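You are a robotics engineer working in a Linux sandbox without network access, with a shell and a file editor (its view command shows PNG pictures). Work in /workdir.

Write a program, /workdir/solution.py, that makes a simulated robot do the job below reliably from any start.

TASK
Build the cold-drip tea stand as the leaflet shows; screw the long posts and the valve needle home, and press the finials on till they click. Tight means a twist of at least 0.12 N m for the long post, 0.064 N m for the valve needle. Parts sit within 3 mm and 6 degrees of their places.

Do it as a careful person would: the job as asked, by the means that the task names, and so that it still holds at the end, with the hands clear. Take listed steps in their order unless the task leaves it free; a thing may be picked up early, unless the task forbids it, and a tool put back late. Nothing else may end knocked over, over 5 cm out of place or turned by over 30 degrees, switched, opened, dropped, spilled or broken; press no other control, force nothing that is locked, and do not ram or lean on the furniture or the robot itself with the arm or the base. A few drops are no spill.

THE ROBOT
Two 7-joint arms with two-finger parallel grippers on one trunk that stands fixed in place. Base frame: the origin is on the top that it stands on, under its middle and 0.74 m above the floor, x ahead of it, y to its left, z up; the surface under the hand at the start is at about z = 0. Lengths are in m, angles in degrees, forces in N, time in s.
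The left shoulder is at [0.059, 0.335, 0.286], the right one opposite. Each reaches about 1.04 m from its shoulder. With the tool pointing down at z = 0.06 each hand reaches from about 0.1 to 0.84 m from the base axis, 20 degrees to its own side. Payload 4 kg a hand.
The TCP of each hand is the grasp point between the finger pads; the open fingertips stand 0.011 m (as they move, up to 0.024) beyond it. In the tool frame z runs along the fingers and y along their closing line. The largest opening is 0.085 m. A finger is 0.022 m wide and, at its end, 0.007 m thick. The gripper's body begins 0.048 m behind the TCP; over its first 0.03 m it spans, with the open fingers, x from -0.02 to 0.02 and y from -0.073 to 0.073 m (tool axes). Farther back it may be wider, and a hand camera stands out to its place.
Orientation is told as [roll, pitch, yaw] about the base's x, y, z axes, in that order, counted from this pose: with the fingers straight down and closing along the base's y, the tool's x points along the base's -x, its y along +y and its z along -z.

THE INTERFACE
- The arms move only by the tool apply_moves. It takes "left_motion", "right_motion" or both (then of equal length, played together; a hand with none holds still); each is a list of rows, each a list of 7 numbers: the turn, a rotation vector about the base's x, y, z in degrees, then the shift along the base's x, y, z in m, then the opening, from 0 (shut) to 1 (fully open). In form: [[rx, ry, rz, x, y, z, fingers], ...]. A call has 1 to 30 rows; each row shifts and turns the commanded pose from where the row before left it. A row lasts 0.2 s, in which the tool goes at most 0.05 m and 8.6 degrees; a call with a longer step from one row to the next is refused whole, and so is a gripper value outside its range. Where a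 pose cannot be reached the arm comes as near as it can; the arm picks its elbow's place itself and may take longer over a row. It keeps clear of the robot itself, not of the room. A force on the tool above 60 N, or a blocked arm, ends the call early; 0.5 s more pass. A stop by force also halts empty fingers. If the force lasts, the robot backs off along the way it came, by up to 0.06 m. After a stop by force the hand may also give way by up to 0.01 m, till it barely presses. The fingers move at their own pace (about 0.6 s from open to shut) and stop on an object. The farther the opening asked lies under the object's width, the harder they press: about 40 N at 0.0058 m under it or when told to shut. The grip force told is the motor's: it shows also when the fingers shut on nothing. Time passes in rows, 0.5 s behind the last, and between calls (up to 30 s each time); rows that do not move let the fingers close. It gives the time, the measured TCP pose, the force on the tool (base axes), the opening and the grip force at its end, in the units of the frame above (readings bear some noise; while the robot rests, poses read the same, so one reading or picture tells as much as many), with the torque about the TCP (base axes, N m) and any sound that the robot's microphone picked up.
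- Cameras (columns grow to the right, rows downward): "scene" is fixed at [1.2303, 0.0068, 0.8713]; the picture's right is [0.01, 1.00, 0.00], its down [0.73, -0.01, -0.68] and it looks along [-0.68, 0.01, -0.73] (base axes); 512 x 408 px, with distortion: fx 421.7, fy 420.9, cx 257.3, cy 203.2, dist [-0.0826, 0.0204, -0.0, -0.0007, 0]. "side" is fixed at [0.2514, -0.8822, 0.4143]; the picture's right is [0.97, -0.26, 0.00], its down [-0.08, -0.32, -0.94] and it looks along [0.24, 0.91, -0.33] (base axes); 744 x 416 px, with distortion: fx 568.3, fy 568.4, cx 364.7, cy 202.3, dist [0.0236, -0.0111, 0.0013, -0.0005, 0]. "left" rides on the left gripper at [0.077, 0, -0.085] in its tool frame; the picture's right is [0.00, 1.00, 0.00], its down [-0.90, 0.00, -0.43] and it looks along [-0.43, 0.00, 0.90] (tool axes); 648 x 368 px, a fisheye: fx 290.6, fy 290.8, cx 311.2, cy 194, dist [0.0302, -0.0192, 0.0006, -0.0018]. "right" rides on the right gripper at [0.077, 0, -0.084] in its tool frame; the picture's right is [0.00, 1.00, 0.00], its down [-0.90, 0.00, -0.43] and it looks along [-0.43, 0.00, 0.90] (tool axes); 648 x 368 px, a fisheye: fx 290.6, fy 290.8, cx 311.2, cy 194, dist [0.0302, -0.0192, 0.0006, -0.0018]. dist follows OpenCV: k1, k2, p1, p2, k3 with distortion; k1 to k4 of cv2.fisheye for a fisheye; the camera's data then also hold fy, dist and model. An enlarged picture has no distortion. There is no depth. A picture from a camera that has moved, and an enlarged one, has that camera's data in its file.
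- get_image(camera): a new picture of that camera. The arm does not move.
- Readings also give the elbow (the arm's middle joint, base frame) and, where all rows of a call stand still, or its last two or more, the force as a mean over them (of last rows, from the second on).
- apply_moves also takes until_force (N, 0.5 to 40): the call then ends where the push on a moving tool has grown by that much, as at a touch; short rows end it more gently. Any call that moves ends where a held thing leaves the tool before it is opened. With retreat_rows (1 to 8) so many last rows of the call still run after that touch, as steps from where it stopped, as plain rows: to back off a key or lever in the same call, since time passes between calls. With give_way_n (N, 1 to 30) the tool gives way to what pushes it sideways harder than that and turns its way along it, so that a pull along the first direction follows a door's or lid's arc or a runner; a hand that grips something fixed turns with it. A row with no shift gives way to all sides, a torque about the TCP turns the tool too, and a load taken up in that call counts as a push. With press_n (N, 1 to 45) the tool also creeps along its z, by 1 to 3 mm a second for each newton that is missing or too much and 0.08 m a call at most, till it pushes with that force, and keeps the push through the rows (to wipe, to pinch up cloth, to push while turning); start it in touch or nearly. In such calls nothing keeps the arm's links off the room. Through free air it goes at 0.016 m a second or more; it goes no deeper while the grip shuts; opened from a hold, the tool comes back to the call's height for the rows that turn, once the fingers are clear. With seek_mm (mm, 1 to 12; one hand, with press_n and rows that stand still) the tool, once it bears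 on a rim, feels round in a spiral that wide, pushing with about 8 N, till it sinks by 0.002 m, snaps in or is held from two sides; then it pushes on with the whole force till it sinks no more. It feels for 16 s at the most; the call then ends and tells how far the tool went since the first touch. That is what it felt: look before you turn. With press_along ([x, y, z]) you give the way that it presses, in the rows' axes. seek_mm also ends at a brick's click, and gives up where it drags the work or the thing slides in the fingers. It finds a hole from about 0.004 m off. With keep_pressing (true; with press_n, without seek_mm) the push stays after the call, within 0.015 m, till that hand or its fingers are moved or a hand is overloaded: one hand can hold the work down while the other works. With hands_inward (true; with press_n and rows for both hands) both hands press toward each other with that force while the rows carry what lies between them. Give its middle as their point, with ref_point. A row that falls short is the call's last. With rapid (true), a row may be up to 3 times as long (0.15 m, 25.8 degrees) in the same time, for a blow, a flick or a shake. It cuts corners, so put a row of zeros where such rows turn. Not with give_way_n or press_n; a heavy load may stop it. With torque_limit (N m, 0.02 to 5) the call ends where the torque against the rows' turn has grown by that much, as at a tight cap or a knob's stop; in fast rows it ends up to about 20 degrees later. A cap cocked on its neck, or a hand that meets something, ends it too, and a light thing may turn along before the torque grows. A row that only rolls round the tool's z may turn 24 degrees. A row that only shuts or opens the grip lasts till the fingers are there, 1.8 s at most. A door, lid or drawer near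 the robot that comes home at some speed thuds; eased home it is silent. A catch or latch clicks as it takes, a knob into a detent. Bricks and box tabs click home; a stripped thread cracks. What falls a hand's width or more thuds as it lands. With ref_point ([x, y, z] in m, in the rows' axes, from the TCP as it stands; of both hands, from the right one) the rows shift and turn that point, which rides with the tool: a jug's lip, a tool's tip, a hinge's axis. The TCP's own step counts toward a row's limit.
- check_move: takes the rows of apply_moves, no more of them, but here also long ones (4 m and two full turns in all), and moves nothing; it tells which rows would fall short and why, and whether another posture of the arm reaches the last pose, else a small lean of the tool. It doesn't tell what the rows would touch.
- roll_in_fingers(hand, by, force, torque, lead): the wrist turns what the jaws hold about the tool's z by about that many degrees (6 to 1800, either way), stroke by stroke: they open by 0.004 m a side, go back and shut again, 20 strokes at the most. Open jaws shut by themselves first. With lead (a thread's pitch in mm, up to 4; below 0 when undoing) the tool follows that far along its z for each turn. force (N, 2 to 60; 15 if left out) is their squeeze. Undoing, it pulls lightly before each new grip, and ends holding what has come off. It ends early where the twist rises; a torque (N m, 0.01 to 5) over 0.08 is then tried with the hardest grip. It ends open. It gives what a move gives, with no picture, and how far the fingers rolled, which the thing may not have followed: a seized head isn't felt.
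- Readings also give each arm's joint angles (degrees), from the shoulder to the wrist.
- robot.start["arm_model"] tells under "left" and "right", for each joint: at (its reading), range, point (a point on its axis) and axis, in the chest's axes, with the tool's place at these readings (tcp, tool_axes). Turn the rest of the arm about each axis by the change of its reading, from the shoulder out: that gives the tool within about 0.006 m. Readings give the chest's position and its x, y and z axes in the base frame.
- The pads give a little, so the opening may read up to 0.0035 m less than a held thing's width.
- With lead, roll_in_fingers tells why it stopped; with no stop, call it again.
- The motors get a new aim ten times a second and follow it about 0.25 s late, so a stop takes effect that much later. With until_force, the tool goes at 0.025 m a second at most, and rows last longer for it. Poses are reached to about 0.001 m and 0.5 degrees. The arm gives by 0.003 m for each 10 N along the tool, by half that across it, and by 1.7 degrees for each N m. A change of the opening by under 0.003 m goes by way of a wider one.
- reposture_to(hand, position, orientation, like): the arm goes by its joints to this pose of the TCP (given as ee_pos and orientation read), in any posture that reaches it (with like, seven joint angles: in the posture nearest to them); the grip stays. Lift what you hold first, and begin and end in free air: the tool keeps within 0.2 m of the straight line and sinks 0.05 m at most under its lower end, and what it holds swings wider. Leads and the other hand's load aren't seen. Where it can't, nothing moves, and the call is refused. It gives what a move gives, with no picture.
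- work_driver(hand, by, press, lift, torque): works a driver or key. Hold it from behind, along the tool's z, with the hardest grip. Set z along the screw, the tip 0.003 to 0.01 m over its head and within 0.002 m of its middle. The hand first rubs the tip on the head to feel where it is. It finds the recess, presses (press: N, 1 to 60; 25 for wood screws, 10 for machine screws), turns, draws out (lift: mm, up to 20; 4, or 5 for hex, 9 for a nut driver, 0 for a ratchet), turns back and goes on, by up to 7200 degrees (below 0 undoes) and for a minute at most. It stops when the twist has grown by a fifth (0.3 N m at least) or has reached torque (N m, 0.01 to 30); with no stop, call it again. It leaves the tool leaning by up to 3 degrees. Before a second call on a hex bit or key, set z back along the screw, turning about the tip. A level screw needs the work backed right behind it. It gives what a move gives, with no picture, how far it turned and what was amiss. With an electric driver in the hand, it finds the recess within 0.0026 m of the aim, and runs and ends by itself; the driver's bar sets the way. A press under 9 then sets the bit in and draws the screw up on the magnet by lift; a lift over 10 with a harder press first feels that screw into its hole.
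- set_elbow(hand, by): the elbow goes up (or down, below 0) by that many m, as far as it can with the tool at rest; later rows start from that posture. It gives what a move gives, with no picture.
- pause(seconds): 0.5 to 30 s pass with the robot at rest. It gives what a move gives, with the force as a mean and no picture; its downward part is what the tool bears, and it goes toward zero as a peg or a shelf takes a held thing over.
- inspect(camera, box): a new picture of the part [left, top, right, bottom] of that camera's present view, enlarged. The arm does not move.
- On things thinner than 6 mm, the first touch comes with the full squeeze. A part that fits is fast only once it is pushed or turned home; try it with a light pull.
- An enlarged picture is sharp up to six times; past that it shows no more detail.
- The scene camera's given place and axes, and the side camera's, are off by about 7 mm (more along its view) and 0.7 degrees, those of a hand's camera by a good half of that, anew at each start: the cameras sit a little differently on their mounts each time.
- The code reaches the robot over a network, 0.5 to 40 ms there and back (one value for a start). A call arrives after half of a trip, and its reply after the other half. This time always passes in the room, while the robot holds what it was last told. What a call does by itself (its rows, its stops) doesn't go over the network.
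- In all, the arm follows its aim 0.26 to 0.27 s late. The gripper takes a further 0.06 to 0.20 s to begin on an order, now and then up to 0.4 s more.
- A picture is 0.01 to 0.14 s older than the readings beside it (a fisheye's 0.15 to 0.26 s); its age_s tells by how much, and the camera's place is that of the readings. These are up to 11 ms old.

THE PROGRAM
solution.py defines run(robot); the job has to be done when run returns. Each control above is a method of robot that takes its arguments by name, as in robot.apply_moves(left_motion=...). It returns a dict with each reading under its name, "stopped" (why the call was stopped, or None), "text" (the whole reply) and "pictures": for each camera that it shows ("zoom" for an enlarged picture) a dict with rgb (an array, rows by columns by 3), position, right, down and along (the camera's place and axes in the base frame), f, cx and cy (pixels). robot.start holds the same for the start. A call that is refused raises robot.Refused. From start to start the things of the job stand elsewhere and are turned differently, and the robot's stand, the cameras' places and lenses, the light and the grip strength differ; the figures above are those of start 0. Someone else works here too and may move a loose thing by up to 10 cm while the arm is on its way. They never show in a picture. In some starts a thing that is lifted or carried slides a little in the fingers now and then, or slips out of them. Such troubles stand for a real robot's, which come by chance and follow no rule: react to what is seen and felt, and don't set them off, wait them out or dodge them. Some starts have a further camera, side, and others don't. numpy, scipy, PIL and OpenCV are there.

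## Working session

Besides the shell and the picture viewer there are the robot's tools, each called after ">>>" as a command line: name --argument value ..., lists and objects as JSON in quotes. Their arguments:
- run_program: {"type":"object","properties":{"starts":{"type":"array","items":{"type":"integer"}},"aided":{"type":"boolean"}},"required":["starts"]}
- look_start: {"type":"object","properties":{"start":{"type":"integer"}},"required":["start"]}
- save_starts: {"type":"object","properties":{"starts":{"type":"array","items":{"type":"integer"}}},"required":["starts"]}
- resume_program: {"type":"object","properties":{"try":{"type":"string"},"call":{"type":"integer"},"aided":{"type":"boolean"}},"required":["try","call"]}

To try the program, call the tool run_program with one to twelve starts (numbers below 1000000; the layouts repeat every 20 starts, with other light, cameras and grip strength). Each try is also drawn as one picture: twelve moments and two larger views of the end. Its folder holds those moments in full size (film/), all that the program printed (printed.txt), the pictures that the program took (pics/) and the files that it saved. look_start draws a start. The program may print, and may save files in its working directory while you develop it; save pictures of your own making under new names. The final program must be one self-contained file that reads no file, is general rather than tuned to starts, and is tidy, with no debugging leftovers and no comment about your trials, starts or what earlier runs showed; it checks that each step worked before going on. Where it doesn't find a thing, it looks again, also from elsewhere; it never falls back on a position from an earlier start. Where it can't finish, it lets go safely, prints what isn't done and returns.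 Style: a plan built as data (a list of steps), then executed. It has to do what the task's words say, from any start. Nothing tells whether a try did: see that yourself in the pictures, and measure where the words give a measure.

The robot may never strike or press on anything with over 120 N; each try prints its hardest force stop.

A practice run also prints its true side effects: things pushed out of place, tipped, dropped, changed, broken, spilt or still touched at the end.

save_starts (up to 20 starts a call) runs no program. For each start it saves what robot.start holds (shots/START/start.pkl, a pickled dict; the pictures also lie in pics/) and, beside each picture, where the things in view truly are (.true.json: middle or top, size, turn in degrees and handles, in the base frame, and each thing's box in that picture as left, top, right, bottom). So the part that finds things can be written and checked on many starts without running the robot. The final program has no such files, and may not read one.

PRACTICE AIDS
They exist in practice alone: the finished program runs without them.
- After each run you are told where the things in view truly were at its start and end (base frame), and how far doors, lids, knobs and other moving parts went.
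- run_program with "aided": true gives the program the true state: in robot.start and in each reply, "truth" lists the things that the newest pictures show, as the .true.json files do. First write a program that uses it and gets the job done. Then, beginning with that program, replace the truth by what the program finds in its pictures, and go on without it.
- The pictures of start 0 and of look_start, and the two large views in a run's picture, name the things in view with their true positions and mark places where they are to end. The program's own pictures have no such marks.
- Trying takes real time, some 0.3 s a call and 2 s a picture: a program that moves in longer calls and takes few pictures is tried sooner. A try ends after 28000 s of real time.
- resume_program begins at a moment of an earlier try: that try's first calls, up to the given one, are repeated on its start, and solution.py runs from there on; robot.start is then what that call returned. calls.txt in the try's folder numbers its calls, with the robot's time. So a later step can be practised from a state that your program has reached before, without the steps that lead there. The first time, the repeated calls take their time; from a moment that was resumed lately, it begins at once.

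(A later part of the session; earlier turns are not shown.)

View /workdir/pics/ends.png

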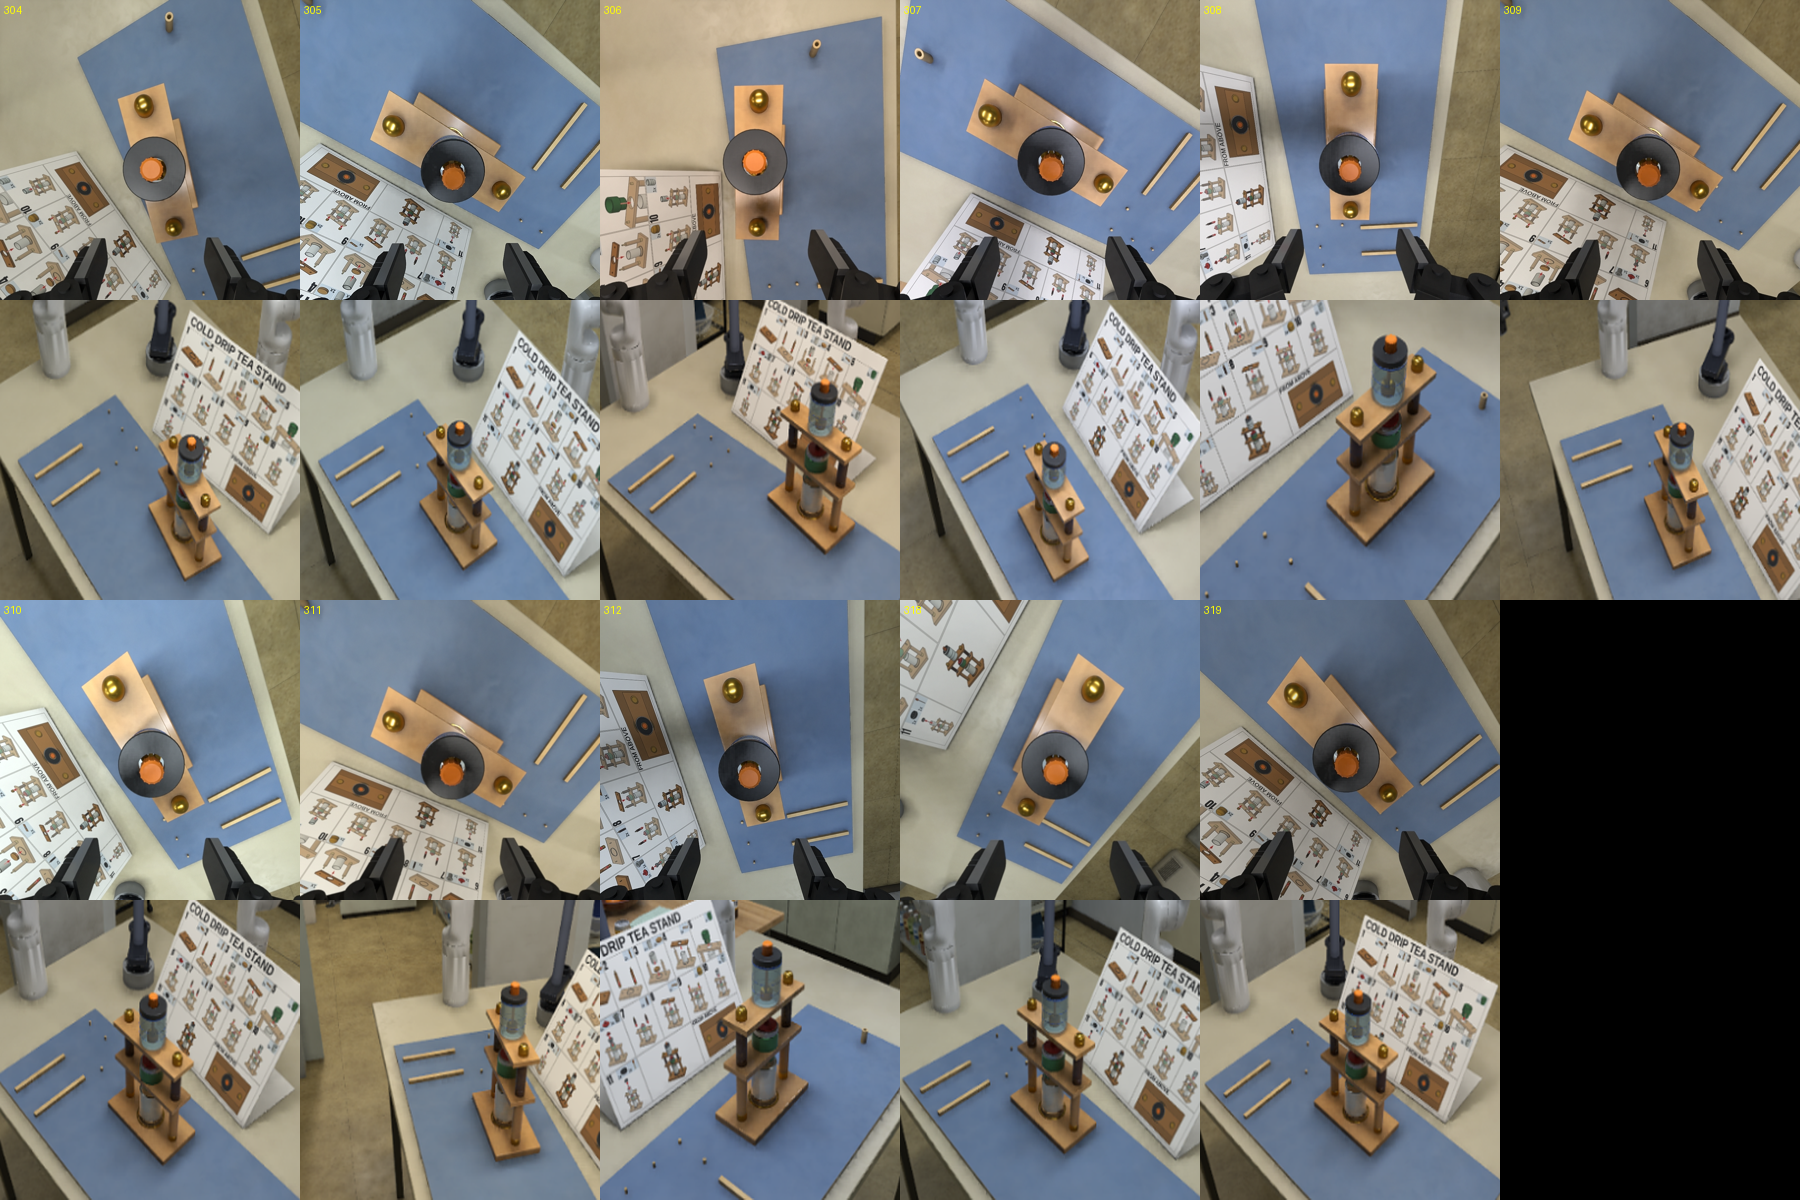

